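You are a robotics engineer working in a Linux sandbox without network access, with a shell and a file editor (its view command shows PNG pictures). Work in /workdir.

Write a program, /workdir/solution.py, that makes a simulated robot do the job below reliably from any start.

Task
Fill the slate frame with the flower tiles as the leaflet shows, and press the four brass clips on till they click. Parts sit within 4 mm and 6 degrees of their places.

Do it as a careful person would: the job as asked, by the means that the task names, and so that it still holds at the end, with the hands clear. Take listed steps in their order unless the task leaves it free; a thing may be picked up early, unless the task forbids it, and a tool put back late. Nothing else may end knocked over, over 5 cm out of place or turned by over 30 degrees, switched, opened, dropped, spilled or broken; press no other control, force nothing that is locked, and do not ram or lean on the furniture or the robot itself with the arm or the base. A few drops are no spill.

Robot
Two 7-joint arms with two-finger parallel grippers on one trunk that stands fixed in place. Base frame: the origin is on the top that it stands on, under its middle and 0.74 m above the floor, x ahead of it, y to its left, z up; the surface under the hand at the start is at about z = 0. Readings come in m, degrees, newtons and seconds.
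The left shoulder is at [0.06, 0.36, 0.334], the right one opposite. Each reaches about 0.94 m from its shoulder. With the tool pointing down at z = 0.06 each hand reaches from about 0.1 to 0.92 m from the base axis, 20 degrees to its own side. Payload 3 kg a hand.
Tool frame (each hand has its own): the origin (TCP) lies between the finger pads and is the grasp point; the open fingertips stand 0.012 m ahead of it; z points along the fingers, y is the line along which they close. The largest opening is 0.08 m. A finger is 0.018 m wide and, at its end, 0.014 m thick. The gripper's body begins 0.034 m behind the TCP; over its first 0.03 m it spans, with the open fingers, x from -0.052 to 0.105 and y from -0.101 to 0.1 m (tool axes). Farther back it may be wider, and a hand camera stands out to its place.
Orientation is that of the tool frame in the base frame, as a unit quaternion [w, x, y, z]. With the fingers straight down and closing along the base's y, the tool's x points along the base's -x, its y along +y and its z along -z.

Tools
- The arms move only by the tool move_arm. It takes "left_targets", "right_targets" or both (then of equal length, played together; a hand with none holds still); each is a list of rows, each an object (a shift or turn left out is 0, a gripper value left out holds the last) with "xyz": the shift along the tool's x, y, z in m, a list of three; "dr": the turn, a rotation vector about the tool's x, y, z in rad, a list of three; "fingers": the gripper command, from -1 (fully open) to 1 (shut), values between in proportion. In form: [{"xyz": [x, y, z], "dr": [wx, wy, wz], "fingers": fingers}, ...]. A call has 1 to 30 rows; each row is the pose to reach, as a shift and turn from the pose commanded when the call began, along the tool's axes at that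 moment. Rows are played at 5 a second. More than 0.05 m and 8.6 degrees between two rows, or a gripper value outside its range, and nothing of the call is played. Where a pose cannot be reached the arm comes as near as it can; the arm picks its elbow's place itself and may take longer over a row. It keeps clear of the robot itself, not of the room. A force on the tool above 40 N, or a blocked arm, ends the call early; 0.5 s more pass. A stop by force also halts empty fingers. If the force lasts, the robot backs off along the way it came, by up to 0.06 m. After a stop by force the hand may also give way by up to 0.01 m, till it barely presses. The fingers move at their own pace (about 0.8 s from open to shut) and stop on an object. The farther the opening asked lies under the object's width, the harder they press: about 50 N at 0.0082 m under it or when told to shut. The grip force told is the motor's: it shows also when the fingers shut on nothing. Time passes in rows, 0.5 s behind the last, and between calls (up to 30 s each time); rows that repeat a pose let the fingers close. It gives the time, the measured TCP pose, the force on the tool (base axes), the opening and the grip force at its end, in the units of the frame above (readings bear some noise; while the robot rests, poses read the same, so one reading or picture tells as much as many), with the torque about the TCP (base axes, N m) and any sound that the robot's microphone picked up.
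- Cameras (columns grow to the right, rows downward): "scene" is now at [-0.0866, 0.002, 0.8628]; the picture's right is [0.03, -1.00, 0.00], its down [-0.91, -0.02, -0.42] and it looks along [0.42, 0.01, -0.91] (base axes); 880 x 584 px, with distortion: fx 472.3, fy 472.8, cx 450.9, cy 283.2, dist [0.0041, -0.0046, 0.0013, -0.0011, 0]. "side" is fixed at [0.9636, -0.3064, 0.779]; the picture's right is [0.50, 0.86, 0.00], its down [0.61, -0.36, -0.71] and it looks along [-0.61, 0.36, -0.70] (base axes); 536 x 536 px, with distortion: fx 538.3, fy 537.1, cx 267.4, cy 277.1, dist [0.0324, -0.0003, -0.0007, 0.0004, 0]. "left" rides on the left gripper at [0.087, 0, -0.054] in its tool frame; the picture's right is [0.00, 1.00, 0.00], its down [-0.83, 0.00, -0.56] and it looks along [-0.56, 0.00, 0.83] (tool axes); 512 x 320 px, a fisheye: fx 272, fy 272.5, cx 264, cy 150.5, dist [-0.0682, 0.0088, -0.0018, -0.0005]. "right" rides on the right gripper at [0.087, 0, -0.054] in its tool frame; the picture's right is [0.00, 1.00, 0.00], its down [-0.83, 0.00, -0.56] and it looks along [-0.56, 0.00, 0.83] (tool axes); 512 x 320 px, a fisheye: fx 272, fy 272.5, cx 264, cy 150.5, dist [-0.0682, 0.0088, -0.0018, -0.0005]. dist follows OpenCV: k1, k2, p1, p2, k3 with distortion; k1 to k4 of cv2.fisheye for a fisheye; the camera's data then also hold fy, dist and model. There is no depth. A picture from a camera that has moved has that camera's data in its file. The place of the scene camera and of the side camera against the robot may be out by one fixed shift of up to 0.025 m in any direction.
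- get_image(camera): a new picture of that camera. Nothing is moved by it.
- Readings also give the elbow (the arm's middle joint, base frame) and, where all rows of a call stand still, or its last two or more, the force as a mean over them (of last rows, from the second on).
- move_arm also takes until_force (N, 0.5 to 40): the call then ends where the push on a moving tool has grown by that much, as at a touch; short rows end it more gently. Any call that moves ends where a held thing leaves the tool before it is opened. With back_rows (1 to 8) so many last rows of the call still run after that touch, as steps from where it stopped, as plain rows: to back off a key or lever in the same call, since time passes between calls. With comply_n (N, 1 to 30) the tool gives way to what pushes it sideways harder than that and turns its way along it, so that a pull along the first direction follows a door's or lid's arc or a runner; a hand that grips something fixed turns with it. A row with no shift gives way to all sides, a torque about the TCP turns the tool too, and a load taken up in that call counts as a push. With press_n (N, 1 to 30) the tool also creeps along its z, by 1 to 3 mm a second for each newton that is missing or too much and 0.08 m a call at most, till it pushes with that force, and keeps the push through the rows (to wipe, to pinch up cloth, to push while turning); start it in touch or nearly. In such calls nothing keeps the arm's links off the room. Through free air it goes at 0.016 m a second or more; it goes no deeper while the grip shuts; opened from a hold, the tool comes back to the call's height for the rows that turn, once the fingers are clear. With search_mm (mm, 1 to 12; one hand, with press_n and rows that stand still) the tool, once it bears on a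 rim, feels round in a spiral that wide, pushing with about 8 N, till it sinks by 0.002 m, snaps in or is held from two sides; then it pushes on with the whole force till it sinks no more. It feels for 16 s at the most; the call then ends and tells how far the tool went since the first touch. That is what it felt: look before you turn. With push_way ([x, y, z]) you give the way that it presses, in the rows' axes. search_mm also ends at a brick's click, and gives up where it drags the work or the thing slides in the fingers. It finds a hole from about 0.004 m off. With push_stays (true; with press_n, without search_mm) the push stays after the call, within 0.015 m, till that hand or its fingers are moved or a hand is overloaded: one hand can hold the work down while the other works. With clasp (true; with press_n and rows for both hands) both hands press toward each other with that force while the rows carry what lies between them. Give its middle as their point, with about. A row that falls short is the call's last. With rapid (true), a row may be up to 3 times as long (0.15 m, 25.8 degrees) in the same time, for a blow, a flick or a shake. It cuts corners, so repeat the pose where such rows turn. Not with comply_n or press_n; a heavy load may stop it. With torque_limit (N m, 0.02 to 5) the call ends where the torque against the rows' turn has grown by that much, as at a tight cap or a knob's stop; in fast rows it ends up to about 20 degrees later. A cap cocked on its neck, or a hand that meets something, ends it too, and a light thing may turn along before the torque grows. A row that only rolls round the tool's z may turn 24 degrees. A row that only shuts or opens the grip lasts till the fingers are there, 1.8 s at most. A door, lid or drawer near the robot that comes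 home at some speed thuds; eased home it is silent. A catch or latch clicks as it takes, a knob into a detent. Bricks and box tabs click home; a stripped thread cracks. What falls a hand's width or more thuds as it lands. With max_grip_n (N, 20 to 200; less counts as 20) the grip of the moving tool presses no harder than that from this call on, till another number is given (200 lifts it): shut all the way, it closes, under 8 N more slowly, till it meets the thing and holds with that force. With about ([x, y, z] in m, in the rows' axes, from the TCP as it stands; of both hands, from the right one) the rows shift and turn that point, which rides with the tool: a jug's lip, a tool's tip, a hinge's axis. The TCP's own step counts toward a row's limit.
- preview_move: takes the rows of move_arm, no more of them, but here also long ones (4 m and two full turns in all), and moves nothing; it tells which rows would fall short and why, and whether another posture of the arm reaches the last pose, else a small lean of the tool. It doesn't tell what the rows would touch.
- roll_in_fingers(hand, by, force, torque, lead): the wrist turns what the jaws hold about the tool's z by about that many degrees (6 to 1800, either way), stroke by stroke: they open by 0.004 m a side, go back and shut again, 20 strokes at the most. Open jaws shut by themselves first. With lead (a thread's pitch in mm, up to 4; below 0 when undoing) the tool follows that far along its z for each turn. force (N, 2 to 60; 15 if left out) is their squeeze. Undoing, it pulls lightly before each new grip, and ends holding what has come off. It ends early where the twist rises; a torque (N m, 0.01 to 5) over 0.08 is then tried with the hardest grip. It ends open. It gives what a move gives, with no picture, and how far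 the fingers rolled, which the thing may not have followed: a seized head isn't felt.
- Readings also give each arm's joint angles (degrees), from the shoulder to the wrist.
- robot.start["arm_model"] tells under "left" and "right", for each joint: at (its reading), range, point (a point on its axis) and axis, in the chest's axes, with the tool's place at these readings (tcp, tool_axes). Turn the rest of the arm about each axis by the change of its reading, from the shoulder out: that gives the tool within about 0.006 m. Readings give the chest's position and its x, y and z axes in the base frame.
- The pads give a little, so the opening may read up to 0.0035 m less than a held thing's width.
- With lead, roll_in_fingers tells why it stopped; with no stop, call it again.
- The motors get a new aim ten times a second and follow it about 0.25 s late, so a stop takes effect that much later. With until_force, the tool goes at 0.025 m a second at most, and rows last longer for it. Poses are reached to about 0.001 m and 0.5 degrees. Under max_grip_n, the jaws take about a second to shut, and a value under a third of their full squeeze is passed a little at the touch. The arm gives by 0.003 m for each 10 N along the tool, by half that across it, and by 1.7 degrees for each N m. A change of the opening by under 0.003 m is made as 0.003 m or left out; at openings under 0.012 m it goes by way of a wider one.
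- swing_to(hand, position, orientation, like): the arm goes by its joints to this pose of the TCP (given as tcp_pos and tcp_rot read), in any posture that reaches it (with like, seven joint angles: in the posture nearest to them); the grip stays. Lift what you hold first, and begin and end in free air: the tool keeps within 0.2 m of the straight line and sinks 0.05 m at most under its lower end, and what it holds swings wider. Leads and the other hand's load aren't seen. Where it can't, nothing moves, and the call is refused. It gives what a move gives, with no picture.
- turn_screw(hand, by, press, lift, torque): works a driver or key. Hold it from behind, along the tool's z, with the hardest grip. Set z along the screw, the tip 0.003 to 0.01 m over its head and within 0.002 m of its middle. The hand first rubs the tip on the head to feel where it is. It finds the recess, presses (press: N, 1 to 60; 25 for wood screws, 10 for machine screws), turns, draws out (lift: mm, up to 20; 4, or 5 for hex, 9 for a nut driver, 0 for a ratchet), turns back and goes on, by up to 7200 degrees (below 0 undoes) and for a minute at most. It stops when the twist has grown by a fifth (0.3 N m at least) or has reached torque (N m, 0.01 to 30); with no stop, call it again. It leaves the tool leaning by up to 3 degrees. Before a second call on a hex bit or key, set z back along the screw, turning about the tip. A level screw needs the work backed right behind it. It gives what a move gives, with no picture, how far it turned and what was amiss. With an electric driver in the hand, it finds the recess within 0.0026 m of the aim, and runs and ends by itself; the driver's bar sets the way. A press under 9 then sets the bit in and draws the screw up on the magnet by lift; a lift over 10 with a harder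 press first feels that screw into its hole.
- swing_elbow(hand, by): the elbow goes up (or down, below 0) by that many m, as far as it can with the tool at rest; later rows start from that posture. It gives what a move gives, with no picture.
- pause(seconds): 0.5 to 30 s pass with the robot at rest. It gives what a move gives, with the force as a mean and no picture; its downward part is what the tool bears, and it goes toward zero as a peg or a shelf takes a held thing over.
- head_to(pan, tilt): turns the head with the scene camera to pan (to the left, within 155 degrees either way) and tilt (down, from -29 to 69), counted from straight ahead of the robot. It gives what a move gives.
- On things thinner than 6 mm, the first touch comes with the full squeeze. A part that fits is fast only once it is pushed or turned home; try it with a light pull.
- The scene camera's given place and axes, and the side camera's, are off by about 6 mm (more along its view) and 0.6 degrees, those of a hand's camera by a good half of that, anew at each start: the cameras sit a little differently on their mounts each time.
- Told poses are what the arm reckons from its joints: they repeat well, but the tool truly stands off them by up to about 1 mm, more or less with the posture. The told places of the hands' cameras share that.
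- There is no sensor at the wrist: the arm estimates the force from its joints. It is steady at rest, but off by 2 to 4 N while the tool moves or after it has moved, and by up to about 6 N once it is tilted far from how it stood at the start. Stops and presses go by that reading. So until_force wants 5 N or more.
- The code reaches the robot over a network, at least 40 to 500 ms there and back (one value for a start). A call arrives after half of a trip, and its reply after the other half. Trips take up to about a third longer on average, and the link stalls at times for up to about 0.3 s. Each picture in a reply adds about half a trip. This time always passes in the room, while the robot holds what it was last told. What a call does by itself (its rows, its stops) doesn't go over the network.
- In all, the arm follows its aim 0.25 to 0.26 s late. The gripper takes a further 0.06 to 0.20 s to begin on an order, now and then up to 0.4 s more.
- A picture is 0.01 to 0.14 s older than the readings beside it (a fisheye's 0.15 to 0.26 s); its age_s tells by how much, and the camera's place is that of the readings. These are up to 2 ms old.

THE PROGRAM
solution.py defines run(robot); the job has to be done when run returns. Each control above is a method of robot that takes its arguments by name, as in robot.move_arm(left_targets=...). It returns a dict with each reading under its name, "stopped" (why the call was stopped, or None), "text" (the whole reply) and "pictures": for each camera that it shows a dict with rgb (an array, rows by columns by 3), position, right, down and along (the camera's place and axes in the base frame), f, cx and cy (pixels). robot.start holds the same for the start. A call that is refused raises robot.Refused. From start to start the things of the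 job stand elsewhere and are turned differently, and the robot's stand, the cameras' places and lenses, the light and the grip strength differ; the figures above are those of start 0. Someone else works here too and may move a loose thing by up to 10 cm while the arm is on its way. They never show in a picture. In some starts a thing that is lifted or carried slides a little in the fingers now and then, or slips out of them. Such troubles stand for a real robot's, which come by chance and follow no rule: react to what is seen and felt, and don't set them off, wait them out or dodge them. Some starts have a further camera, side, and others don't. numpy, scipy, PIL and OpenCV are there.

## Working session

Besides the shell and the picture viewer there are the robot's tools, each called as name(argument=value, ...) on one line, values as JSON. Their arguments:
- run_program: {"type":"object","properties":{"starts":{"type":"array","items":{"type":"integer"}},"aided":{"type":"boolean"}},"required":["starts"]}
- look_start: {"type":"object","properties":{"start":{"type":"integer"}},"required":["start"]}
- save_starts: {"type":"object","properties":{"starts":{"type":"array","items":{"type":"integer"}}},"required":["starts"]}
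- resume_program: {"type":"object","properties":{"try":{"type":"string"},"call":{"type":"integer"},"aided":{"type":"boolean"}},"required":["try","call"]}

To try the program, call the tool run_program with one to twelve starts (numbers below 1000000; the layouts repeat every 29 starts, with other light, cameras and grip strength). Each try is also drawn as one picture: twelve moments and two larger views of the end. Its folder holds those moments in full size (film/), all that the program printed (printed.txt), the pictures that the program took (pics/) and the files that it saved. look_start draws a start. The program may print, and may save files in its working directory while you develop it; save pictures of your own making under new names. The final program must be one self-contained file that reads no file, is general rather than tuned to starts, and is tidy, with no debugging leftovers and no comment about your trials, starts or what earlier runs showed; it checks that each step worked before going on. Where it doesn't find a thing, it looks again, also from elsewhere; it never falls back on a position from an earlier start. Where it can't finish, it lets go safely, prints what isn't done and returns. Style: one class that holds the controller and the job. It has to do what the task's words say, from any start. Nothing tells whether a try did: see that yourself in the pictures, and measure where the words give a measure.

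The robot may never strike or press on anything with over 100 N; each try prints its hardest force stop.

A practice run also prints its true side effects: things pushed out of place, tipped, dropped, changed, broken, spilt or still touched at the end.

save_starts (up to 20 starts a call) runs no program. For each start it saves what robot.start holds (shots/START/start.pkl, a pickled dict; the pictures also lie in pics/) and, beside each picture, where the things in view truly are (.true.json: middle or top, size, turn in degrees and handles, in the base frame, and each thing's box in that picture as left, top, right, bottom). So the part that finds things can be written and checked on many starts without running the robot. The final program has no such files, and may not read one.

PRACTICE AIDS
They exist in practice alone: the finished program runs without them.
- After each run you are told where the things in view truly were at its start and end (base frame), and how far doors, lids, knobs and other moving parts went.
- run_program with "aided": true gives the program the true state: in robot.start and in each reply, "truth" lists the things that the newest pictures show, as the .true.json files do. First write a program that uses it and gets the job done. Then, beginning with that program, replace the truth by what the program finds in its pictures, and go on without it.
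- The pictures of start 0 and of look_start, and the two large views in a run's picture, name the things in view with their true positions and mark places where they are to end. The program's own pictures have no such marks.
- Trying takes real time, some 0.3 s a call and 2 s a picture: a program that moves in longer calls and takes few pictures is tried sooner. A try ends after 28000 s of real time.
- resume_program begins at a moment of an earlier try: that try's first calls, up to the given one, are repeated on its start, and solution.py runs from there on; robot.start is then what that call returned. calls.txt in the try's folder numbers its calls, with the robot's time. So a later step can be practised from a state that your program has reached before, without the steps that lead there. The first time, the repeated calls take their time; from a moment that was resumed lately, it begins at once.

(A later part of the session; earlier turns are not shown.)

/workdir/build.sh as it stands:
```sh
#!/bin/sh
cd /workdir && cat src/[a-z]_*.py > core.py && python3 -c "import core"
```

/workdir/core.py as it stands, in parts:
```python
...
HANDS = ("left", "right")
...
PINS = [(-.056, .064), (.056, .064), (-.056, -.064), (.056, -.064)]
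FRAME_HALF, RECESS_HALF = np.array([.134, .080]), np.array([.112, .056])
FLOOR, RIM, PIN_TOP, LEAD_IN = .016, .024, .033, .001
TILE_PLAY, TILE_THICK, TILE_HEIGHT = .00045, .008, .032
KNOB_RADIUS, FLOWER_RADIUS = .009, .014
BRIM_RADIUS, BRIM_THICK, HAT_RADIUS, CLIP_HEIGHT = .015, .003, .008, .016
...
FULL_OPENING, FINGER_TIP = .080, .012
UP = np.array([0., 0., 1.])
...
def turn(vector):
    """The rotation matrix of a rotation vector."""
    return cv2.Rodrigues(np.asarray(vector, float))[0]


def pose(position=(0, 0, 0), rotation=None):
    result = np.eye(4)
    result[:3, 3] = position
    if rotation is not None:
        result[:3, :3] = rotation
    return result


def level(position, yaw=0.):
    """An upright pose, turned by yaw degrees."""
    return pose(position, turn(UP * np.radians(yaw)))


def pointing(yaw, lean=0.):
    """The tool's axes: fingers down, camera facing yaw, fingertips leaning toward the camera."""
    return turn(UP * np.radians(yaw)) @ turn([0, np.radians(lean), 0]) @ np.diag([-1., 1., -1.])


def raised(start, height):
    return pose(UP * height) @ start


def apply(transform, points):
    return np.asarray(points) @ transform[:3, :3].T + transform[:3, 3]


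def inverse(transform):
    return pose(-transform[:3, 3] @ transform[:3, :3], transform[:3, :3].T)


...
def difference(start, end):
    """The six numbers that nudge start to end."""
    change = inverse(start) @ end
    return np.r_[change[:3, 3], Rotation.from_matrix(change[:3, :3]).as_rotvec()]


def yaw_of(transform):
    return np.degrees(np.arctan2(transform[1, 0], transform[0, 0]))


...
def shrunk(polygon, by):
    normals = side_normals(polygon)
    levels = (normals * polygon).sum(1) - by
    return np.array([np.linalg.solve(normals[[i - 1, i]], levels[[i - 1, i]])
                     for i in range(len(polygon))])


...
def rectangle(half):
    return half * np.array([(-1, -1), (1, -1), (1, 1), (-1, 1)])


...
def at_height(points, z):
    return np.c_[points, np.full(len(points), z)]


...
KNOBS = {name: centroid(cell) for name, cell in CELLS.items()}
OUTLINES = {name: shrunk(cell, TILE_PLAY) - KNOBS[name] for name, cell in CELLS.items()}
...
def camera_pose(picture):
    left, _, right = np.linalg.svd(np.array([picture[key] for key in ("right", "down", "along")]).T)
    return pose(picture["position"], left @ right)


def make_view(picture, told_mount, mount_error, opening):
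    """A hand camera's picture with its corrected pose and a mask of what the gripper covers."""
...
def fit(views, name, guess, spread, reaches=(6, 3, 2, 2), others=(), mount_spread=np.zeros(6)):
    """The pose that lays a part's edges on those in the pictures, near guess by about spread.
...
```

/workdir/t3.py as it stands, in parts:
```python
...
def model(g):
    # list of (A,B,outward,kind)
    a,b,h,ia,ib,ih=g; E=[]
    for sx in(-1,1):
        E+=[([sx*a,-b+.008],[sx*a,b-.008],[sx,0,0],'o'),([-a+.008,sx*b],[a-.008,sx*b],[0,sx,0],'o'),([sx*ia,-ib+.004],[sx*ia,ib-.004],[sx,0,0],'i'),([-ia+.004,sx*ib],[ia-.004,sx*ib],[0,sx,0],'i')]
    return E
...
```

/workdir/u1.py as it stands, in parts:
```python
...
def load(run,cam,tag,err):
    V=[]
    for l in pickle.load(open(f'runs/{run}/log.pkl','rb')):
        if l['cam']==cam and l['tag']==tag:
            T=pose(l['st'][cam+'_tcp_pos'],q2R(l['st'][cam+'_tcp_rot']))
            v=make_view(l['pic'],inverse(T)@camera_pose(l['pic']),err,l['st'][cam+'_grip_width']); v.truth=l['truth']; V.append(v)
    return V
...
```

View /workdir/v/a.png

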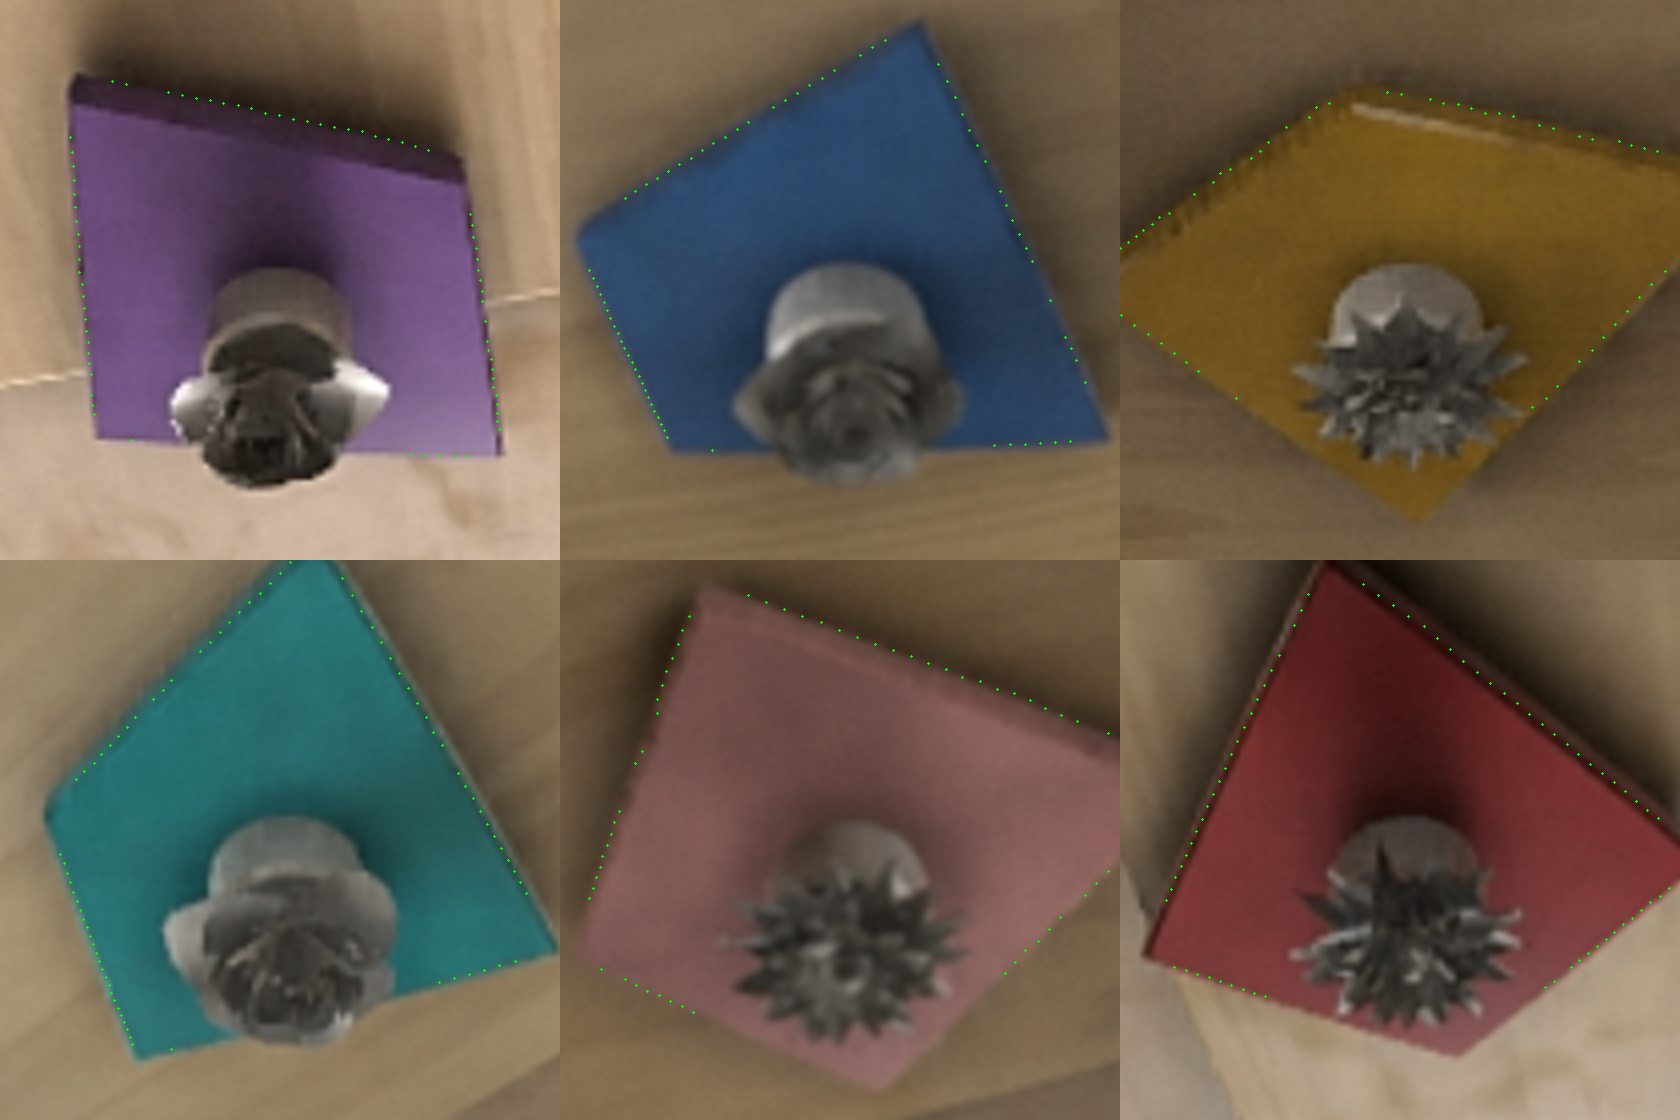

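```bash
cd /workdir && cat > src/c_arm.py <<'EOF'


# ---------------------------------------------------------------------------------- the arms

def make_arm(model, chest):
    axes = np.array(model["axis"])
    return SimpleNamespace(rest=np.radians(model["at"]), limits=np.radians(model["range"]),
                           points=np.array(model["point"]) + chest,
                           axes=axes / np.linalg.norm(axes, axis=1)[:, None],
                           tool=pose(np.array(model["tcp"]) + chest, np.array(model["tool_axes"]).T))


def forward(arm, angles):
    """The tool's pose, and a point and the direction of each joint's axis."""
    rotation, shift, points, axes = np.eye(3), np.zeros(3), [], []
    for point, axis, change in zip(arm.points, arm.axes, angles - arm.rest):
        points.append(rotation @ point + shift)
        axes.append(rotation @ axis)
        rotation = rotation @ turn(axis * change)
        shift = points[-1] - rotation @ point
    return pose(shift, rotation) @ arm.tool, np.array(points), np.array(axes)


def posture(arm, target):
    """Joint angles that reach a tool pose with the elbow up and the arm little twisted, or None."""
    way = target[:2, 3] - arm.points[0, :2]
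    angles = np.radians([0., 10, 0, 130, 0, 40, 0])
    angles[0] = np.arctan2(way[1], way[0])
    roll = np.radians(yaw_of(inverse(forward(arm, angles)[0]) @ target))
    middle = arm.limits[6].mean()
    angles[6] = (roll - middle + np.pi) % (2 * np.pi) - np.pi + middle
    twists = [2, 4]
    for _ in range(25):
        tool, points, axes = forward(arm, angles)
        error = np.r_[target[:3, 3] - tool[:3, 3],
                      .3 * cv2.Rodrigues(target[:3, :3] @ tool[:3, :3].T)[0].ravel()]
        left, values, right = np.linalg.svd(np.vstack([np.cross(axes, tool[:3, 3] - points).T, .3 * axes.T]))
        step = right[:6].T @ (values / (values ** 2 + 1e-5) * (error @ left))
        idle = right[6]
        step -= idle * (idle[twists] @ (angles + step)[twists]) / (idle[twists] @ idle[twists] + .02)
        if np.linalg.norm(error) < 3e-4 and np.abs(step).max() < .02:
            return angles if joint_room(arm, angles) > .03 else None
        angles = angles + step * min(1, .4 / np.abs(step).max())
    return None


def joint_room(arm, angles):
    return min((angles - arm.limits[:, 0]).min(), (arm.limits[:, 1] - angles).min())


def links(arm, angles):
    """The tool's pose and the arm's links as capsules (end, end, radius), from the wrist inward."""
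    tool, points, axes = forward(arm, angles)
    shoulder, elbow, wrist = points[0], points[3], points[4]
    foot = shoulder * [1, 1, 0]
    return tool, [(*apply(tool, [(0, 0, -.11), (0, 0, -.24)]), .055), (wrist, points[6], .06),
                  (elbow, wrist, .075), (elbow - .06 * axes[3], elbow + .06 * axes[3], .065),
                  (shoulder, elbow, .07), (shoulder - .065 * axes[1], shoulder + .065 * axes[1], .062),
                  (foot, shoulder, .06), (foot, foot + .03 * UP, .07)]


def gripper_blocks(opening):
    """The gripper as boxes (least corner, greatest corner) in the tool's axes, fingers last."""
    half = opening / 2
    blocks = [((-.052, -.101, -.11), (.105, .101, -.034)), ((0, -.04, -.11), (.118, .04, -.06))]
    for side in (-1, 1):
        for x, thick, back, front in ((.011, .026, -.034, -.014), (.009, .019, -.014, 0), (.009, .014, 0, FINGER_TIP)):
            near, far = sorted((side * half, side * (half + thick)))
            blocks.append(((-x, near, back), (x, far, front)))
    return np.array(blocks)


def balls(start, end, radius, spacing=.02):
    """A capsule as rows of x, y, z and radius."""
    count = int(np.linalg.norm(np.subtract(end, start)) / spacing) + 2
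    return np.c_[np.linspace(start, end, count), np.full(count, radius)]


def part_balls(name, place):
    """A part as rows of x, y, z and radius."""
    if name == "clip":
        local = np.array([(0, 0, .008, .011), (0, 0, -.003, BRIM_RADIUS)])
    elif name == "frame":
        rim = at_height(rectangle(FRAME_HALF - .006), RIM - .006)
        local = np.vstack([balls(rim[i - 1], rim[i], .007, .008) for i in range(4)]
                          + [(*pin, PIN_TOP - .003, .004) for pin in PINS])
    else:
        rim = at_height(shrunk(OUTLINES[name], .004), .004)
        local = np.vstack([balls(rim[i - 1], rim[i], .005, .01) for i in range(4)]
                          + [(0, 0, TILE_HEIGHT - .011, FLOWER_RADIUS)])
    return np.c_[apply(place, local[:, :3]), local[:, 3]]


def block_distance(blocks, points):
    """Each point's distance from the nearest of some boxes."""
    beyond = np.maximum(blocks[:, :1] - points, points - blocks[:, 1:])
    return np.linalg.norm(np.maximum(beyond, 0), axis=2).min(0)
EOF
cat > src/d_control.py <<'EOF'


class Setback(Exception):
    """A step didn't work; the job looks again and tries anew."""


class TileFitter:
    """Drives the two arms and does the job."""

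    def __init__(self, robot):
        self.robot = robot
        self.readings = dict(robot.start)
        chest = np.array(robot.start["chest position"])
        self.arms = {hand: make_arm(robot.start["arm_model"][hand], chest) for hand in HANDS}
        self.told_mounts = {hand: inverse(self.tool(hand)) @ camera_pose(robot.start["pictures"][hand])
                            for hand in HANDS}
        self.mount_errors = {hand: np.zeros(6) for hand in HANDS}
        self.parts = {}
        self.leaflet = None

    # ------------------------------------------------------------------------------ readings

    def tool(self, hand):
        w, x, y, z = self.readings[hand + "_tcp_rot"]
        return pose(self.readings[hand + "_tcp_pos"], Rotation.from_quat([x, y, z, w]).as_matrix())

    def angles(self, hand):
        return np.radians(self.readings[hand + "_joint angles"])

    def opening(self, hand):
        return self.readings[hand + "_grip_width"]

    def look(self, hand):
        picture = self.robot.get_image(camera=hand)["pictures"][hand]
        return make_view(picture, self.told_mounts[hand], self.mount_errors[hand], self.opening(hand))

    # ------------------------------------------------------------------------------ moves

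    def play(self, hand, rows, **options):
        reply = self.robot.move_arm(**{hand + "_targets": rows}, **options)
        self.readings.update(reply)
        return reply

    def move(self, hand, target, pace=.02, opening=None, **options):
        """A short straight move, pace metres a row."""
        step = difference(self.tool(hand), target)
        count = int(np.clip(np.ceil(max(np.linalg.norm(step[:3]) / pace, np.linalg.norm(step[3:]) / .1)), 1, 30))
        rows = [{"xyz": list(step[:3] * i / count), "dr": list(step[3:] * i / count)}
                for i in range(1, count + 1)]
        if opening is not None:
            rows[0]["fingers"] = 1 - 2 * opening / FULL_OPENING
        return self.play(hand, rows, **options)

    def set_fingers(self, hand, opening, **options):
        self.play(hand, [{"fingers": 1 - 2 * opening / FULL_OPENING}] * 3, **options)

    def swing(self, hand, target, angles):
        x, y, z, w = Rotation.from_matrix(target[:3, :3]).as_quat()
        reply = self.robot.swing_to(hand=hand, position=list(target[:3, 3]), orientation=[w, x, y, z],
                                    like=list(np.degrees(angles)))
        self.readings.update(reply)
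        return reply
EOF
./build.sh
cat > rec.py <<'EOF'
import pickle,numpy as np
class Rec:
    """records every call; dev only"""
    def __init__(s,robot):
        s.r=robot; s.start=robot.start; s.Refused=robot.Refused; s.log=[]; s.st=dict(robot.start); s.tag=''; s.truth=robot.start.get('truth'); s.txt=open('trace.txt','w'); s.n=0
        s.log.append(dict(call='start',out=dict(robot.start),tag='',n=0))
    def say(s,*a):
        print(*a,file=s.txt,flush=True)
    def __getattr__(s,name):
        def f(**k):
            s.n+=1
            try: o=getattr(s.r,name)(**k)
            except s.Refused as e:
                s.say(s.n,name,'REFUSED',str(e)[:200]); raise
            if o.get('truth'): s.truth=o['truth']
            if name not in('get_image','preview_move'):
                s.st.update(o)
                h=k.get('hand') or ('left' if 'left_targets' in k else 'right')
                extra=[l for l in o['text'].split('\n') if not l.startswith(('time_s','left_','right_','chest','head','left joints','right joints','truth'))]
                s.say(s.n,o['time_s'],name[:5],h[0],o[h+'_tcp_pos'],'F',o[h+'_contact_force'],'w',o[h+'_grip_width'],o[h+'_grasp_force'],{a:b for a,b in k.items() if a not in('left_targets','right_targets','hand','position','orientation','like')} or '',' | '.join(extra)[:300])
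            s.log.append(dict(call=name,args=k,out=o,tag=s.tag,n=s.n,st={a:b for a,b in s.st.items() if a not in('pictures','truth','text','arm_model')}))
            return o
        return f
    def save(s): pickle.dump(s.log,open('rec.pkl','wb'))
EOF
cat > solution.py <<'EOF'
import sys; sys.path.insert(0,'/workdir')
from core import *
from rec import Rec
np.set_printoptions(precision=2,suppress=True,linewidth=200)
U=np.array([1e3]*3+[57.3]*3)
def run(robot):
    r=Rec(robot)
    try: go(r)
    finally: r.save()
def go(r):
    f=TileFitter(r); T0=r.truth
    def fly(h,T):
        q=posture(f.arms[h],T); assert q is not None
        return f.swing(h,T,q)
    def tru(n,T=None): return [t for t in (T or T0) if n in t['name']]
    for h,s in(('left',1),('right',-1)):
        f.move(h,raised(f.tool(h),max(0,.34-f.tool(h)[2,3])),.04)
    fly('left',pose([.33,.66,.3],pointing(48)))
    h='right'; t=tru('slate')[0]; F=level([*t['centre'][:2],.012],t['yaw']); V=[]
    for yaw in(0,60,130,-40):
        fly(h,pose(F[:3,3]+[0,0,.14]+level([0,0,0],yaw)[:3,0]*.02,pointing(yaw,10))); V.append(f.look(h))
    c=fit(V,'frame',F,[.01,.01,.001,.02,.02,.05],(14,8,4,2.5,2.5),mount_spread=[.004]*3+[.008]*3)
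    f.mount_errors[h]=c.mount; F=c.pose; r.say('mount',c.mount*U,c.support)
    n='blue'; t=tru(n)[0]; mid=(OUTLINES[n].min(0)+OUTLINES[n].max(0))/2
    P=level([*t['centre'][:2],.012],t['yaw'])@pose([*-mid,0])
    yaw=60
    fly(h,pose(P[:3,3]+[0,0,.09],pointing(yaw)))
    P=fit([f.look(h)],n,P,[.003,.003,.0003,.002,.002,.05]).pose
    # widths at several heights
    for z in(.040,.036,.032,.028,.024,.021):
        f.move(h,pose(P[:3,3]+[0,0,z],pointing(yaw)),opening=.045,until_force=8)
        f.set_fingers(h,0,max_grip_n=25); r.say('z',z,'width',f.opening(h))
        f.look(h)
        f.set_fingers(h,.045)
    f.move(h,pose(P[:3,3]+[0,0,.022],pointing(yaw)))
    f.set_fingers(h,0,max_grip_n=60)
    held=inverse(f.tool(h))@P
    f.move(h,raised(f.tool(h),.07))
    v=f.look(h); m=fit([v],n,v.tool@held,[.003,.003,.0005,.03,.03,.05]); r.say('held',difference(v.tool@held,m.pose)*U,m.support,m.doubt*U); held=inverse(v.tool)@m.pose
    cell=F@pose([*KNOBS[n],FLOOR])
    fly(h,raised(cell,.05)@inverse(held))
    v=f.look(h); m=fit([v],n,v.tool@held,[.003,.003,.0005,.03,.03,.05]); r.say('held',difference(v.tool@held,m.pose)*U,m.support,m.doubt*U); held=inverse(v.tool)@m.pose
    m=fit([v],'frame',F,[.002,.002,.0005,.003,.003,.01],others=[(n,m.pose)]); r.say('frame',difference(F,m.pose)*U,m.support,m.doubt*U); F=m.pose
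    cell=F@pose([*KNOBS[n],FLOOR])
    for off in(2,0,-.5,-1,-1.5,-2,-2.5,-3,-4):
        C=cell@pose([0,off/1e3,0])
        f.move(h,raised(C,.014)@inverse(held)); f.move(h,raised(C,.014)@inverse(held))
        v=f.look(h); m=fit([v],n,v.tool@held,[.003,.003,.0005,.03,.03,.05]); r.say('held',difference(v.tool@held,m.pose)*U,m.support,m.doubt*U)
        m=fit([v],'frame',F,[.002,.002,.0005,.003,.003,.01],others=[(n,m.pose)]); r.say('frame',difference(F,m.pose)*U,m.support,m.doubt*U)
        f.move(h,raised(C,-.004)@inverse(held),.003,until_force=10)
        r.say('OFF',off,difference(C,f.tool(h)@held)*U)
    f.move(h,raised(cell,.014)@inverse(held)); f.move(h,raised(cell,-.004)@inverse(held),.003,until_force=8)
    f.set_fingers(h,.036); f.move(h,raised(f.tool(h),.07)); f.look(h)
    # a clip
    t=min(tru('clip'),key=lambda t:t['centre'][0]); P=level([*t['centre'][:2],.012])
    fly(h,pose(P[:3,3]+[0,0,.09],pointing(0)))
    m=fit([f.look(h)],'clip',P,[.003,.003,.0003,0,0,0]); r.say('clip',difference(P,m.pose)*U,m.support); P=m.pose
    f.move(h,pose(P[:3,3]+[0,0,.0165],pointing(0)),opening=.036)
    f.set_fingers(h,0,max_grip_n=200); held=inverse(f.tool(h))@P
    f.move(h,raised(f.tool(h),.075))
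    pin=level(apply(F,[*PINS[0],RIM]))
    fly(h,raised(pin,.04)@inverse(held))
    v=f.look(h); m=fit([v],'clip',v.tool@held,[.003,.003,.0005,0,0,0]); r.say('held',difference(v.tool@held,m.pose)*U,m.support,m.doubt*U); held=inverse(v.tool)@m.pose
    m=fit([v],'frame',F,[.002,.002,.0005,.003,.003,.01],others=[('clip',m.pose)]); r.say('frame',difference(F,m.pose)*U,m.support,m.doubt*U); F=m.pose
    pin=level(apply(F,[*PINS[0],RIM]))
    for off in((4,0),(3,0),(2,0),(0,3),(0,2),(1,0),(0,0)):
        C=pin@pose([off[0]/1e3,off[1]/1e3,0])
        f.move(h,raised(C,.013)@inverse(held)); f.move(h,raised(C,.013)@inverse(held)); f.look(h)
        f.move(h,raised(C,-.004)@inverse(held),.003,until_force=6)
        r.say('OFF',off,difference(C,f.tool(h)@held)*U)
    for n in(10,20,30):
        f.play(h,[{}]*6,press_n=n); r.say('press',n,difference(C,f.tool(h)@held)*U)
    f.look(h)
    f.set_fingers(h,.036); f.move(h,raised(f.tool(h),.07)); f.look(h)
EOF
```

```text
(no output)
```

run_program(starts=[0], aided=true)

```text
start 0: the program crashed; ended at 2 s after 2 calls; force stops 0; side effects: none; picture: runs/009_start0/film.png
truly, at the start (base frame, m): slate frame middle [0.32, -0.07, 0.028], turned -90.0 degrees; green flower tile middle [0.246, -0.388, 0.028], turned 119.0 degrees; yellow flower tile middle [0.369, 0.125, 0.026], turned -125.0 degrees; blue flower tile middle [0.324, -0.281, 0.028], turned 29.0 degrees; pink flower tile middle [0.245, 0.289, 0.026], turned 37.0 degrees; red flower tile middle [0.169, -0.217, 0.019], turned -114.0 degrees; teal flower tile middle [0.385, 0.343, 0.028], turned -144.0 degrees; orange flower tile middle [0.177, -0.075, 0.021], turned 137.0 degrees; purple flower tile middle [0.499, -0.325, 0.028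], turned 143.0 degrees; brass clip middle [0.441, -0.108, 0.02], turned -125.0 degrees; brass clip middle [0.51, -0.005, 0.02], turned -92.0 degrees; brass clip middle [0.501, -0.223, 0.02], turned 124.0 degrees; brass clip middle [0.503, -0.105, 0.02], turned -64.0 degrees; tile panel leaflet middle [0.652, -0.07, 0.133], turned -90.0 degrees; rubber stamp middle [0.848, -0.26, 0.179], turned -90.0 degrees; delivery note middle [0.883, -0.48, 0.14], its own corners [[0.809, -0.585, 0.14], [0.957, -0.585, 0.14], [0.957, -0.375, 0.14], [0.809, -0.375, 0.14]], 100% lying open
truly, at the end (base frame, m): slate frame middle [0.32, -0.07, 0.028], turned -90.0 degrees; green flower tile middle [0.246, -0.388, 0.028], turned 119.0 degrees; yellow flower tile middle [0.369, 0.125, 0.026], turned -125.0 degrees; blue flower tile middle [0.324, -0.281, 0.028], turned 29.0 degrees; pink flower tile middle [0.245, 0.289, 0.026], turned 37.0 degrees; red flower tile middle [0.169, -0.217, 0.019], turned -114.0 degrees; teal flower tile middle [0.385, 0.343, 0.028], turned -144.0 degrees; orange flower tile middle [0.177, -0.075, 0.021], turned 137.0 degrees; purple flower tile middle [0.499, -0.325, 0.028], turned 143.0 degrees; brass clip middle [0.441, -0.108, 0.02], turned -125.0 degrees; brass clip middle [0.51, -0.005, 0.02], turned -92.0 degrees; brass clip middle [0.501, -0.223, 0.02], turned 124.0 degrees; brass clip middle [0.503, -0.105, 0.02], turned -64.0 degrees; rubber stamp middle [0.848, -0.26, 0.179], turned -90.0 degrees; tile panel leaflet middle [0.652, -0.07, 0.133], turned -90.0 degrees; delivery note middle [0.883, -0.48, 0.14], its own corners [[0.809, -0.585, 0.14], [0.957, -0.585, 0.14], [0.957, -0.375, 0.14], [0.809, -0.375, 0.14]], 100% lying open
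Traceback (most recent call last):
  File "solution.py", line 8, in run
    try: go(r)
         ~~^^^
  File "solution.py", line 18, in go
    fly('left',pose([.33,.66,.3],pointing(48)))
    ~~~^^^^^^^^^^^^^^^^^^^^^^^^^^^^^^^^^^^^^^^^
  File "solution.py", line 13, in fly
    q=posture(f.arms[h],T); assert q is not None
                                   ^^^^^^^^^^^^^
AssertionError
```

```bash
cd /workdir && python3 -c "
import pickle
from core import *
np.set_printoptions(precision=2,suppress=True,linewidth=200)
s=pickle.load(open('shots/0/start.pkl','rb'))
a=make_arm(s['arm_model']['left'],np.array(s['chest position']))
print(a.axes,np.degrees(a.limits).T)
"
```

```text
[[ 0.    0.   -1.  ]
 [ 0.15  0.99  0.  ]
 [-0.24  0.04 -0.97]
 [ 0.22  0.97 -0.02]
 [-0.81  0.19  0.56]
 [ 0.23  0.97  0.  ]
 [-0.    0.    1.  ]] [[-164.  -99. -164.    6. -164.  -33. -209.]
 [ 164.   99.  164.  174.  164.  179.  119.]]
```

```bash
cd /workdir && python3 - <<'EOF'
p='src/c_arm.py'; s=open(p).read()
s=s.replace("angles[0] = np.arctan2(way[1], way[0])","angles[0] = np.arctan2(way[1], way[0]) * arm.axes[0, 2]")
s=s.replace("@ target))\n    middle","@ target)) * (arm.axes[6] @ arm.tool[:3, 2])\n    middle")
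open(p,'w').write(s)
EOF
./build.sh; python3 -c "
import pickle,time
from core import *
np.set_printoptions(precision=0,suppress=True,linewidth=200)
s=pickle.load(open('shots/0/start.pkl','rb'))
for h,y in(('left',.66),('right',-.66)):
  a=make_arm(s['arm_model'][h],np.array(s['chest position']))
  t=time.time();print(np.degrees(posture(a,pose([.33,y,.3],pointing(48*np.sign(y))))),time.time()-t)
"
```

```text
[-48. -23.   0. 148.  -0.  55.   0.] 0.001453399658203125
[-48. -23.   0. 148.  -0.  55.  -0.] 0.0008771419525146484
```

run_program(starts=[0], aided=true)

```text
start 0: the program crashed; ended at 15 s after 11 calls; force stops 0; side effects: none; picture: runs/010_start0/film.png
truly, at the start (base frame, m): slate frame middle [0.32, -0.07, 0.028], turned -90.0 degrees; green flower tile middle [0.246, -0.388, 0.028], turned 119.0 degrees; yellow flower tile middle [0.369, 0.125, 0.026], turned -125.0 degrees; blue flower tile middle [0.324, -0.281, 0.028], turned 29.0 degrees; pink flower tile middle [0.245, 0.289, 0.026], turned 37.0 degrees; red flower tile middle [0.169, -0.217, 0.019], turned -114.0 degrees; teal flower tile middle [0.385, 0.343, 0.028], turned -144.0 degrees; orange flower tile middle [0.177, -0.075, 0.021], turned 137.0 degrees; purple flower tile middle [0.499, -0.325, 0.028], turned 143.0 degrees; brass clip middle [0.441, -0.108, 0.02], turned -125.0 degrees; brass clip middle [0.51, -0.005, 0.02], turned -92.0 degrees; brass clip middle [0.501, -0.223, 0.02], turned 124.0 degrees; brass clip middle [0.503, -0.105, 0.02], turned -64.0 degrees; tile panel leaflet middle [0.652, -0.07, 0.133], turned -90.0 degrees; rubber stamp middle [0.848, -0.26, 0.179], turned -90.0 degrees; delivery note middle [0.883, -0.48, 0.14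], its own corners [[0.809, -0.585, 0.14], [0.957, -0.585, 0.14], [0.957, -0.375, 0.14], [0.809, -0.375, 0.14]], 100% lying open
truly, at the end (base frame, m): slate frame middle [0.32, -0.07, 0.028], turned -90.0 degrees; green flower tile middle [0.246, -0.388, 0.028], turned 119.0 degrees; yellow flower tile middle [0.369, 0.125, 0.026], turned -125.0 degrees; blue flower tile middle [0.324, -0.281, 0.028], turned 29.0 degrees; pink flower tile middle [0.245, 0.289, 0.026], turned 37.0 degrees; red flower tile middle [0.169, -0.217, 0.019], turned -114.0 degrees; teal flower tile middle [0.385, 0.343, 0.028], turned -144.0 degrees; orange flower tile middle [0.177, -0.075, 0.021], turned 137.0 degrees; purple flower tile middle [0.499, -0.325, 0.028], turned 143.0 degrees; brass clip middle [0.441, -0.108, 0.02], turned -125.0 degrees; brass clip middle [0.51, -0.005, 0.02], turned -92.0 degrees; brass clip middle [0.501, -0.223, 0.02], turned 124.0 degrees; brass clip middle [0.503, -0.105, 0.02], turned -64.0 degrees; panel ware board middle [0.375, -0.07, 0.006], turned -90.0 degrees; tile panel leaflet middle [0.652, -0.07, 0.133], turned -90.0 degrees
Traceback (most recent call last):
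  File "solution.py", line 8, in run
    try: go(r)
         ~~^^^
  File "solution.py", line 27, in go
    fly(h,pose(P[:3,3]+[0,0,.09],pointing(yaw)))
    ~~~^^^^^^^^^^^^^^^^^^^^^^^^^^^^^^^^^^^^^^^^^
  File "solution.py", line 13, in fly
    q=posture(f.arms[h],T); assert q is not None
                                   ^^^^^^^^^^^^^
AssertionError
```

```bash
cd /workdir && cut -c1-260 runs/010_start0/trace.txt
```

```text
1 1.0 move_ l [0.6543, 0.2263, 0.3398] F [-0.6, 0.7, -2.4] w 0.08 0.1  
2 1.7 move_ r [0.5249, -0.3731, 0.3403] F [-0.2, 1.3, -0.1] w 0.08 0.2  
3 4.8 swing l [0.3305, 0.6601, 0.2997] F [0.3, -0.6, -0.9] w 0.08 0.1  
4 6.8 swing r [0.3399, -0.0701, 0.1521] F [0.9, 1.4, -0.9] w 0.08 0.0  
6 8.7 swing r [0.33, -0.0525, 0.152] F [-0.8, -0.3, 1.1] w 0.08 0.0  
8 10.9 swing r [0.3066, -0.055, 0.1518] F [-0.3, -0.6, 0.5] w 0.08 0.1  
10 14.8 swing r [0.3352, -0.0831, 0.1518] F [-0.8, 0.4, 0.1] w 0.08 0.1  
mount [-1.48  3.35  4.    0.   -0.32 -0.13] 0.6276595744680851
```

```bash
cd /workdir && sed -i "s/n='blue'; t=/n='yellow'; t=/" solution.py
```

```text
(no output)
```

run_program(starts=[0], aided=true)

```text
start 0: the program ran to its end; ended at 135 s after 126 calls; force stops 0; side effects: none; picture: runs/011_start0/film.png
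truly, at the start (base frame, m): slate frame middle [0.32, -0.07, 0.028], turned -90.0 degrees; green flower tile middle [0.246, -0.388, 0.028], turned 119.0 degrees; yellow flower tile middle [0.369, 0.125, 0.026], turned -125.0 degrees; blue flower tile middle [0.324, -0.281, 0.028], turned 29.0 degrees; pink flower tile middle [0.245, 0.289, 0.026], turned 37.0 degrees; red flower tile middle [0.169, -0.217, 0.019], turned -114.0 degrees; teal flower tile middle [0.385, 0.343, 0.028], turned -144.0 degrees; orange flower tile middle [0.177, -0.075, 0.021], turned 137.0 degrees; purple flower tile middle [0.499, -0.325, 0.028], turned 143.0 degrees; brass clip middle [0.441, -0.108, 0.02], turned -125.0 degrees; brass clip middle [0.51, -0.005, 0.02], turned -92.0 degrees; brass clip middle [0.501, -0.223, 0.02], turned 124.0 degrees; brass clip middle [0.503, -0.105, 0.02], turned -64.0 degrees; tile panel leaflet middle [0.652, -0.07, 0.133], turned -90.0 degrees; rubber stamp middle [0.848, -0.26, 0.179], turned -90.0 degrees; delivery note middle [0.883, -0.48, 0.14], its own corners [[0.809, -0.585, 0.14], [0.957, -0.585, 0.14], [0.957, -0.375, 0.14], [0.809, -0.375, 0.14]], 100% lying open
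truly, at the end (base frame, m): slate frame middle [0.317, -0.07, 0.028], turned -89.0 degrees; green flower tile middle [0.246, -0.388, 0.028], turned 119.0 degrees; yellow flower tile middle [0.423, 0.156, 0.026], turned -125.0 degrees; blue flower tile middle [0.324, -0.281, 0.028], turned 29.0 degrees; pink flower tile middle [0.245, 0.289, 0.026], turned 37.0 degrees; red flower tile middle [0.169, -0.217, 0.019], turned -114.0 degrees; teal flower tile middle [0.385, 0.343, 0.028], turned -144.0 degrees; orange flower tile middle [0.177, -0.075, 0.021], turned 137.0 degrees; purple flower tile middle [0.499, -0.325, 0.028], turned 143.0 degrees; brass clip middle [0.38, -0.013, 0.045], turned -128.0 degrees; brass clip middle [0.51, -0.005, 0.02], turned -92.0 degrees; brass clip middle [0.501, -0.223, 0.02], turned 124.0 degrees; brass clip middle [0.503, -0.105, 0.02], turned -64.0 degrees; panel ware board middle [0.375, -0.07, 0.006], turned -90.0 degrees; tile panel leaflet middle [0.652, -0.07, 0.133], turned -90.0 degrees
```

```bash
cd /workdir && cut -c1-230 runs/011_start0/trace.txt | grep -v "w 0.0[0-9]* [0-9.]*  $"
```

```text
mount [-0.71  2.56  3.82 -0.21 -0.51 -0.23] 0.6288759689922481
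14 20.1 move_ r [0.3654, 0.13, 0.0524] F [-0.5, 1.8, 1.1] w 0.0451 0.1 {'until_force': 8} 
15 22.9 move_ r [0.3653, 0.13, 0.052] F [-0.1, 0.4, 0.7] w 0.0 29.0 {'max_grip_n': 25} 
z 0.04 width 0.0
18 25.5 move_ r [0.3657, 0.1288, 0.0477] F [1.0, 0.1, 1.5] w 0.0448 0.0 {'until_force': 8} 
19 28.3 move_ r [0.3659, 0.1289, 0.0479] F [-0.3, -0.3, 0.7] w 0.0 38.4 {'max_grip_n': 25} 
z 0.036 width 0.0
22 31.1 move_ r [0.3652, 0.1296, 0.0443] F [-0.6, -0.1, 0.6] w 0.0454 0.1 {'until_force': 8} 
23 33.9 move_ r [0.3652, 0.1303, 0.0443] F [0.2, 0.3, 0.7] w 0.0 0.1 {'max_grip_n': 25} 
z 0.032 width 0.0
26 36.5 move_ r [0.3651, 0.1295, 0.0406] F [-1.0, 0.5, 1.1] w 0.0448 0.0 {'until_force': 8} 
27 39.2 move_ r [0.3651, 0.1295, 0.0405] F [-1.0, 0.5, 1.1] w 0.0 16.0 {'max_grip_n': 25} 
z 0.028 width 0.0
30 41.7 move_ r [0.3651, 0.1294, 0.0363] F [-0.3, -0.8, 1.6] w 0.0451 0.1 {'until_force': 8} 
31 44.8 move_ r [0.3651, 0.1293, 0.0361] F [-0.3, -0.9, 1.7] w 0.0 28.1 {'max_grip_n': 25} 
z 0.024 width 0.0
34 47.3 move_ r [0.3658, 0.1299, 0.0329] F [-0.3, 0.1, 1.3] w 0.0445 0.1 {'until_force': 8} 
35 50.2 move_ r [0.3659, 0.1299, 0.0329] F [-0.3, 0.2, 1.3] w 0.0 20.3 {'max_grip_n': 25} 
z 0.021 width 0.0
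39 54.2 move_ r [0.3657, 0.1299, 0.0337] F [-0.6, 0.4, 0.1] w 0.0 36.7 {'max_grip_n': 60} 
held [ 0.46 -0.56 -0.01  0.02  0.1   0.37] 0.13846153846153847 [0.85 0.78 0.5  1.62 1.67 1.8 ]
held [ 1.2  -0.11 -0.02  0.03  0.04 -0.27] 0.25757575757575757 [0.6  0.34 0.5  1.46 1.58 0.93]
frame [ 0.39 -0.84  1.01  0.07 -0.02 -0.36] 0.5135135135135135 [0.94 0.14 0.24 0.16 0.15 0.2 ]
held [ 1.52 -1.25 -0.   -0.12  0.2   0.2 ] 0.07575757575757576 [0.61 0.44 0.5  1.34 1.58 1.  ]
frame [ 0.03 -0.16  0.33  0.06  0.02  0.23] 0.6126126126126126 [0.93 0.13 0.12 0.14 0.11 0.14]
47 61.5 move_ r [0.2915, -0.0388, 0.0461] F [-0.1, 0.3, 1.8] w 0.0 36.8 {'until_force': 10} 
OFF 2 [-0.71  0.07 -4.62  0.23  0.12  0.46]
held [ 0.56 -0.68  0.06 -0.18  0.02 -0.75] 0.0 [0.96 0.7  0.49 1.62 1.67 1.49]
frame [-0.91 -0.92  0.21  0.05  0.01  0.23] 0.6576576576576577 [0.88 0.13 0.11 0.15 0.11 0.14]
51 64.9 move_ r [0.2895, -0.0398, 0.0469] F [-1.1, 0.5, 1.4] w 0.0 37.1 {'until_force': 10} 
OFF 0 [ 0.34  0.04 -3.81  0.15  0.03 -0.02]
held [-0.53  0.14  0.01  0.07  0.01  0.48] 0.0 [0.96 0.55 0.5  1.6  1.66 1.52]
frame [-0.09 -0.23  0.45  0.07  0.03  0.23] 0.5982142857142857 [0.9  0.13 0.13 0.14 0.11 0.14]
55 68.5 move_ r [0.2891, -0.0389, 0.0464] F [0.3, -0.2, 1.0] w 0.0 37.2 {'until_force': 10} 
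OFF -0.5 [-0.54 -0.04 -4.3  -0.34  0.01  0.46]
held [-0.9   0.1   0.01  0.05 -0.16 -0.26] 0.0 [1.4  0.6  0.5  1.68 1.66 2.19]
frame [-0.02 -0.23  0.28  0.06  0.02  0.2 ] 0.5929203539823009 [0.91 0.13 0.12 0.15 0.11 0.14]
59 72.0 move_ r [0.2884, -0.0388, 0.0465] F [-0.6, 1.1, 1.9] w 0.0 37.0 {'until_force': 10} 
OFF -1 [-0.58 -0.31 -4.19 -0.49 -0.16  0.14]
held [ 1.45  0.55 -0.03  0.04  0.42  1.8 ] 0.0 [0.75 0.55 0.48 1.62 1.66 1.18]
frame [-0.02 -0.34  0.35  0.05  0.03  0.21] 0.6160714285714286 [0.91 0.13 0.13 0.14 0.11 0.14]
63 75.7 move_ r [0.2882, -0.0392, 0.0459] F [0.2, 0.2, 1.7] w 0.0 37.2 {'until_force': 10} 
OFF -1.5 [-0.41  0.19 -4.82  0.05  0.43 -0.02]
held [ 0.68  0.24 -0.01  1.2  -0.75 -1.18] 0.0 [0.82 0.48 0.5  1.58 1.63 1.41]
frame [ 0.04 -0.27  0.28  0.05  0.01  0.24] 0.6086956521739131 [0.88 0.13 0.13 0.15 0.11 0.14]
67 79.2 move_ r [0.2871, -0.0395, 0.0465] F [0.0, 0.0, 0.8] w 0.0 37.3 {'until_force': 10} 
OFF -2 [ 0.15 -0.39 -4.19  0.08 -0.21  0.14]
held [ 0.03  1.72 -0.02  0.15 -0.02  0.17] 0.06153846153846154 [0.92 0.69 0.5  1.64 1.67 1.96]
frame [ 0.05 -0.55  0.29  0.07  0.02  0.24] 0.5739130434782609 [0.93 0.13 0.13 0.15 0.11 0.14]
71 83.0 move_ r [0.2868, -0.04, 0.046] F [0.4, 0.6, 0.4] w 0.0 37.0 {'until_force': 10} 
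OFF -2.5 [ 0.56 -0.16 -4.7   0.15  0.03  0.14]
held [ 1.44  0.16 -0.1  -0.   -0.34 -2.88] 0.0 [0.78 0.46 0.47 1.52 1.62 1.38]
frame [0.24 0.28 0.2  0.07 0.04 0.22] 0.5752212389380531 [0.9  0.13 0.14 0.15 0.12 0.14]
75 86.3 move_ r [0.2864, -0.0401, 0.0467] F [-0.5, 0.4, 1.5] w 0.0 36.6 {'until_force': 10} 
OFF -3 [ 0.7  -0.08 -3.99  0.07 -0.05  0.39]
held [-1.52  0.73  0.04  0.17 -0.19  0.45] 0.0 [0.93 0.56 0.5  1.61 1.66 1.45]
frame [ 0.14 -0.07  0.46  0.07  0.02  0.24] 0.6140350877192983 [0.9  0.13 0.13 0.14 0.11 0.14]
79 89.8 move_ r [0.2849, -0.0398, 0.0472] F [-0.4, 1.1, 0.4] w 0.0 36.7 {'until_force': 10} 
OFF -4 [ 0.4  -0.59 -3.48  0.07 -0.05 -0.02]
81 92.3 move_ r [0.29, -0.0388, 0.047] F [-0.7, 1.1, 1.4] w 0.0 36.4 {'until_force': 8} 
clip [-0.02  1.11 -0.04  0.    0.    0.  ] 0.8333333333333334
88 101.0 move_ r [0.4413, -0.1076, 0.0286] F [0.1, 0.3, 0.4] w 0.0157 49.9 {'max_grip_n': 200} 
held [0.47 0.88 0.01 0.   0.   0.  ] 1.0 [0.5  0.32 0.49 0.   0.   0.  ]
frame [-2.19 -2.88 -0.16 -0.06 -0.07  1.1 ] 0.5409836065573771 [0.36 0.2  0.18 0.16 0.15 0.15]
95 106.8 move_ r [0.3836, -0.0127, 0.0608] F [-0.6, 1.1, 1.9] w 0.0157 50.0 {'until_force': 6} stopped in row 4 (right hand): the force on the tool changed by as much as was asked; the commanded pose now lies on the row's line, as
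OFF (4, 0) [ 0.36  0.37  7.05 -0.12  0.11  0.  ]
99 109.9 move_ r [0.3817, -0.0133, 0.0583] F [-0.6, 0.7, -1.0] w 0.0157 49.6 {'until_force': 6} stopped in row 5 (right hand): the force on the tool changed by as much as was asked; the commanded pose now lies on the row's line, a
OFF (3, 0) [-0.54 -0.23  4.55 -0.12  0.11  0.  ]
103 113.4 move_ r [0.3815, -0.0131, 0.0544] F [-0.6, 0.5, 2.3] w 0.0157 49.8 {'until_force': 6} stopped in row 6 (right hand): the force on the tool changed by as much as was asked; the commanded pose now lies on the row's line, a
OFF (2, 0) [ 0.33  0.    0.65  0.   -0.11  0.  ]
107 116.4 move_ r [0.3798, -0.0093, 0.0609] F [0.9, -1.2, 2.7] w 0.0157 50.3 {'until_force': 6} stopped in row 4 (right hand): the force on the tool changed by as much as was asked; the commanded pose now lies on the row's line, a
OFF (0, 3) [ 0.5   0.8   7.15 -0.    0.34  0.  ]
111 119.3 move_ r [0.379, -0.011, 0.0609] F [-1.8, -0.4, 3.3] w 0.0157 50.1 {'until_force': 6} stopped in row 4 (right hand): the force on the tool changed by as much as was asked; the commanded pose now lies on the row's line, as
OFF (0, 2) [-0.17  0.1   7.15  0.   -0.11  0.  ]
115 122.8 move_ r [0.3814, -0.0133, 0.0543] F [0.3, 0.9, 2.0] w 0.0157 49.3 {'until_force': 6} stopped in row 6 (right hand): the force on the tool changed by as much as was asked; the commanded pose now lies on the row's line, as
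OFF (1, 0) [ 1.23 -0.17  0.56  0.12 -0.11 -0.  ]
119 126.1 move_ r [0.3797, -0.0131, 0.0594] F [0.2, 0.5, 0.4] w 0.0157 50.1 {'until_force': 6} stopped in row 5 (right hand): the force on the tool changed by as much as was asked; the commanded pose now lies on the row's line, as
OFF (0, 0) [ 0.53  0.    5.65  0.   -0.11  0.  ]
120 127.9 move_ r [0.3806, -0.013, 0.0542] F [1.4, -2.6, 10.5] w 0.0157 49.9 {'press_n': 10} 
press 10 [ 1.33  0.13  0.46  0.11  0.23 -0.11]
121 129.6 move_ r [0.3808, -0.0129, 0.0541] F [0.4, -5.5, 20.2] w 0.0154 49.9 {'press_n': 20} 
press 20 [ 1.57  0.23  0.36  0.11  0.12 -0.11]
122 131.4 move_ r [0.3806, -0.0132, 0.0528] F [-2.1, -8.0, 28.5] w 0.0154 50.2 {'press_n': 30} heard: snap
press 30 [ 1.37 -0.07 -0.94  0.11  0.12 -0.11]
```

```bash
cd /workdir && cat > show.py <<'EOF'
import sys,pickle,cv2,numpy as np
run=sys.argv[1]; L=pickle.load(open(f'runs/{run}/rec.pkl','rb'))
P={l['n']:l for l in L if l['call']=='get_image'}
if len(sys.argv)==2: print([(n,l['tag']) for n,l in P.items()]); sys.exit()
I=[]
for n in map(int,sys.argv[2:]):
    n=min(P,key=lambda k:abs(k-n)); p=list(P[n]['out']['pictures'].values())[0]
    im=cv2.resize(p['rgb'],(512,320))[:,:,::-1].copy(); cv2.putText(im,f"{n} {P[n]['tag']}",(4,16),0,.5,(255,255,255),1); I.append(im)
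c=min(3,len(I))
while len(I)%c: I.append(0*I[0])
cv2.imwrite('v/a.png',np.vstack([np.hstack(I[i:i+c]) for i in range(0,len(I),c)]))
EOF
python3 show.py 011_start0 11 13 16 86 91 126; grep -n "stopped in" runs/011_start0/trace.txt | head -1 | cut -c1-600
```

```text
109:95 106.8 move_ r [0.3836, -0.0127, 0.0608] F [-0.6, 1.1, 1.9] w 0.0157 50.0 {'until_force': 6} stopped in row 4 (right hand): the force on the tool changed by as much as was asked; the commanded pose now lies on the row's line, as far along as the tool got
```

View /workdir/v/a.png

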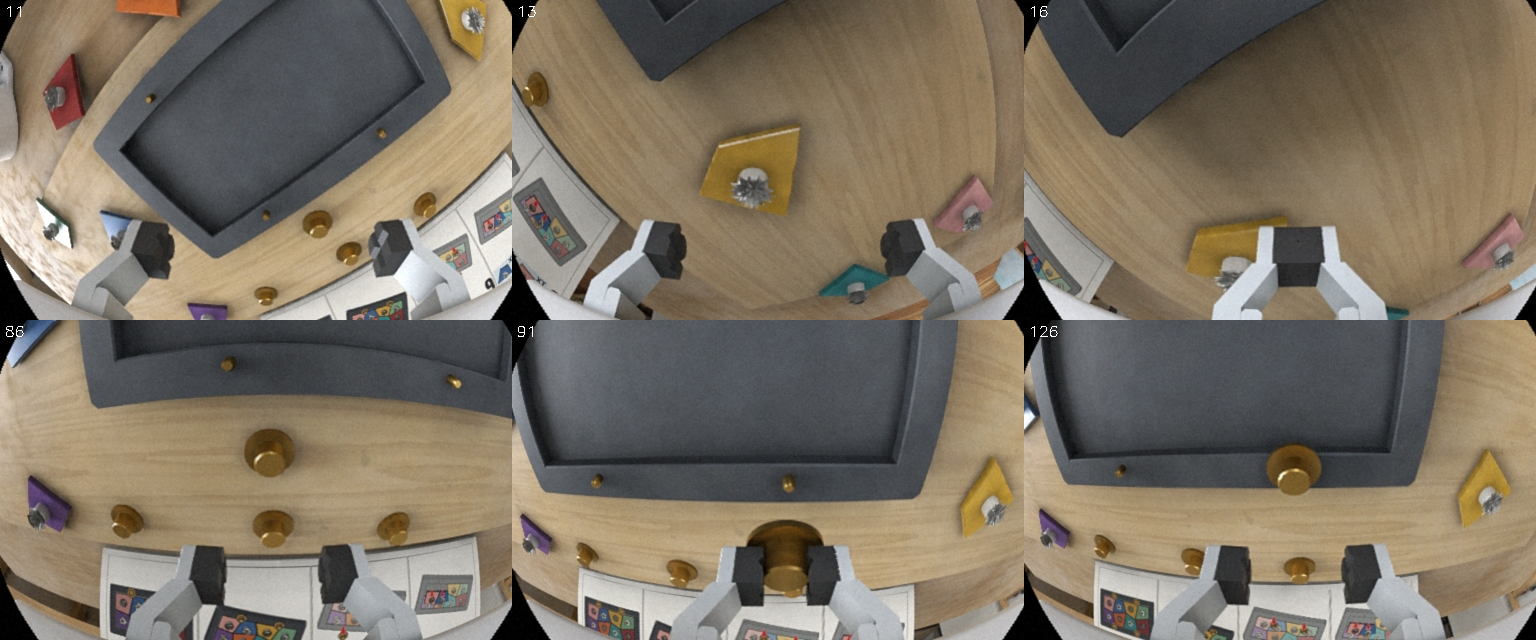

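```bash
cd /workdir
python3 - <<'EOF'
p='/workdir/solution.py'; s=open(p).read()
s=s.replace("""    P=fit([f.look(h)],n,P""","""    f.look(h); t=tru(n,r.truth)[0]; P=level([*t['centre'][:2],.012],t['yaw'])@pose([*-mid,0]); fly(h,pose(P[:3,3]+[0,0,.09],pointing(yaw)))
    P=fit([f.look(h)],n,P""")
s=s[:s.index("    # a clip")]
s=s.replace("f.set_fingers(h,.036)","f.set_fingers(h,.032)")
open(p,'w').write(s)
EOF
```

```text
(no output)
```

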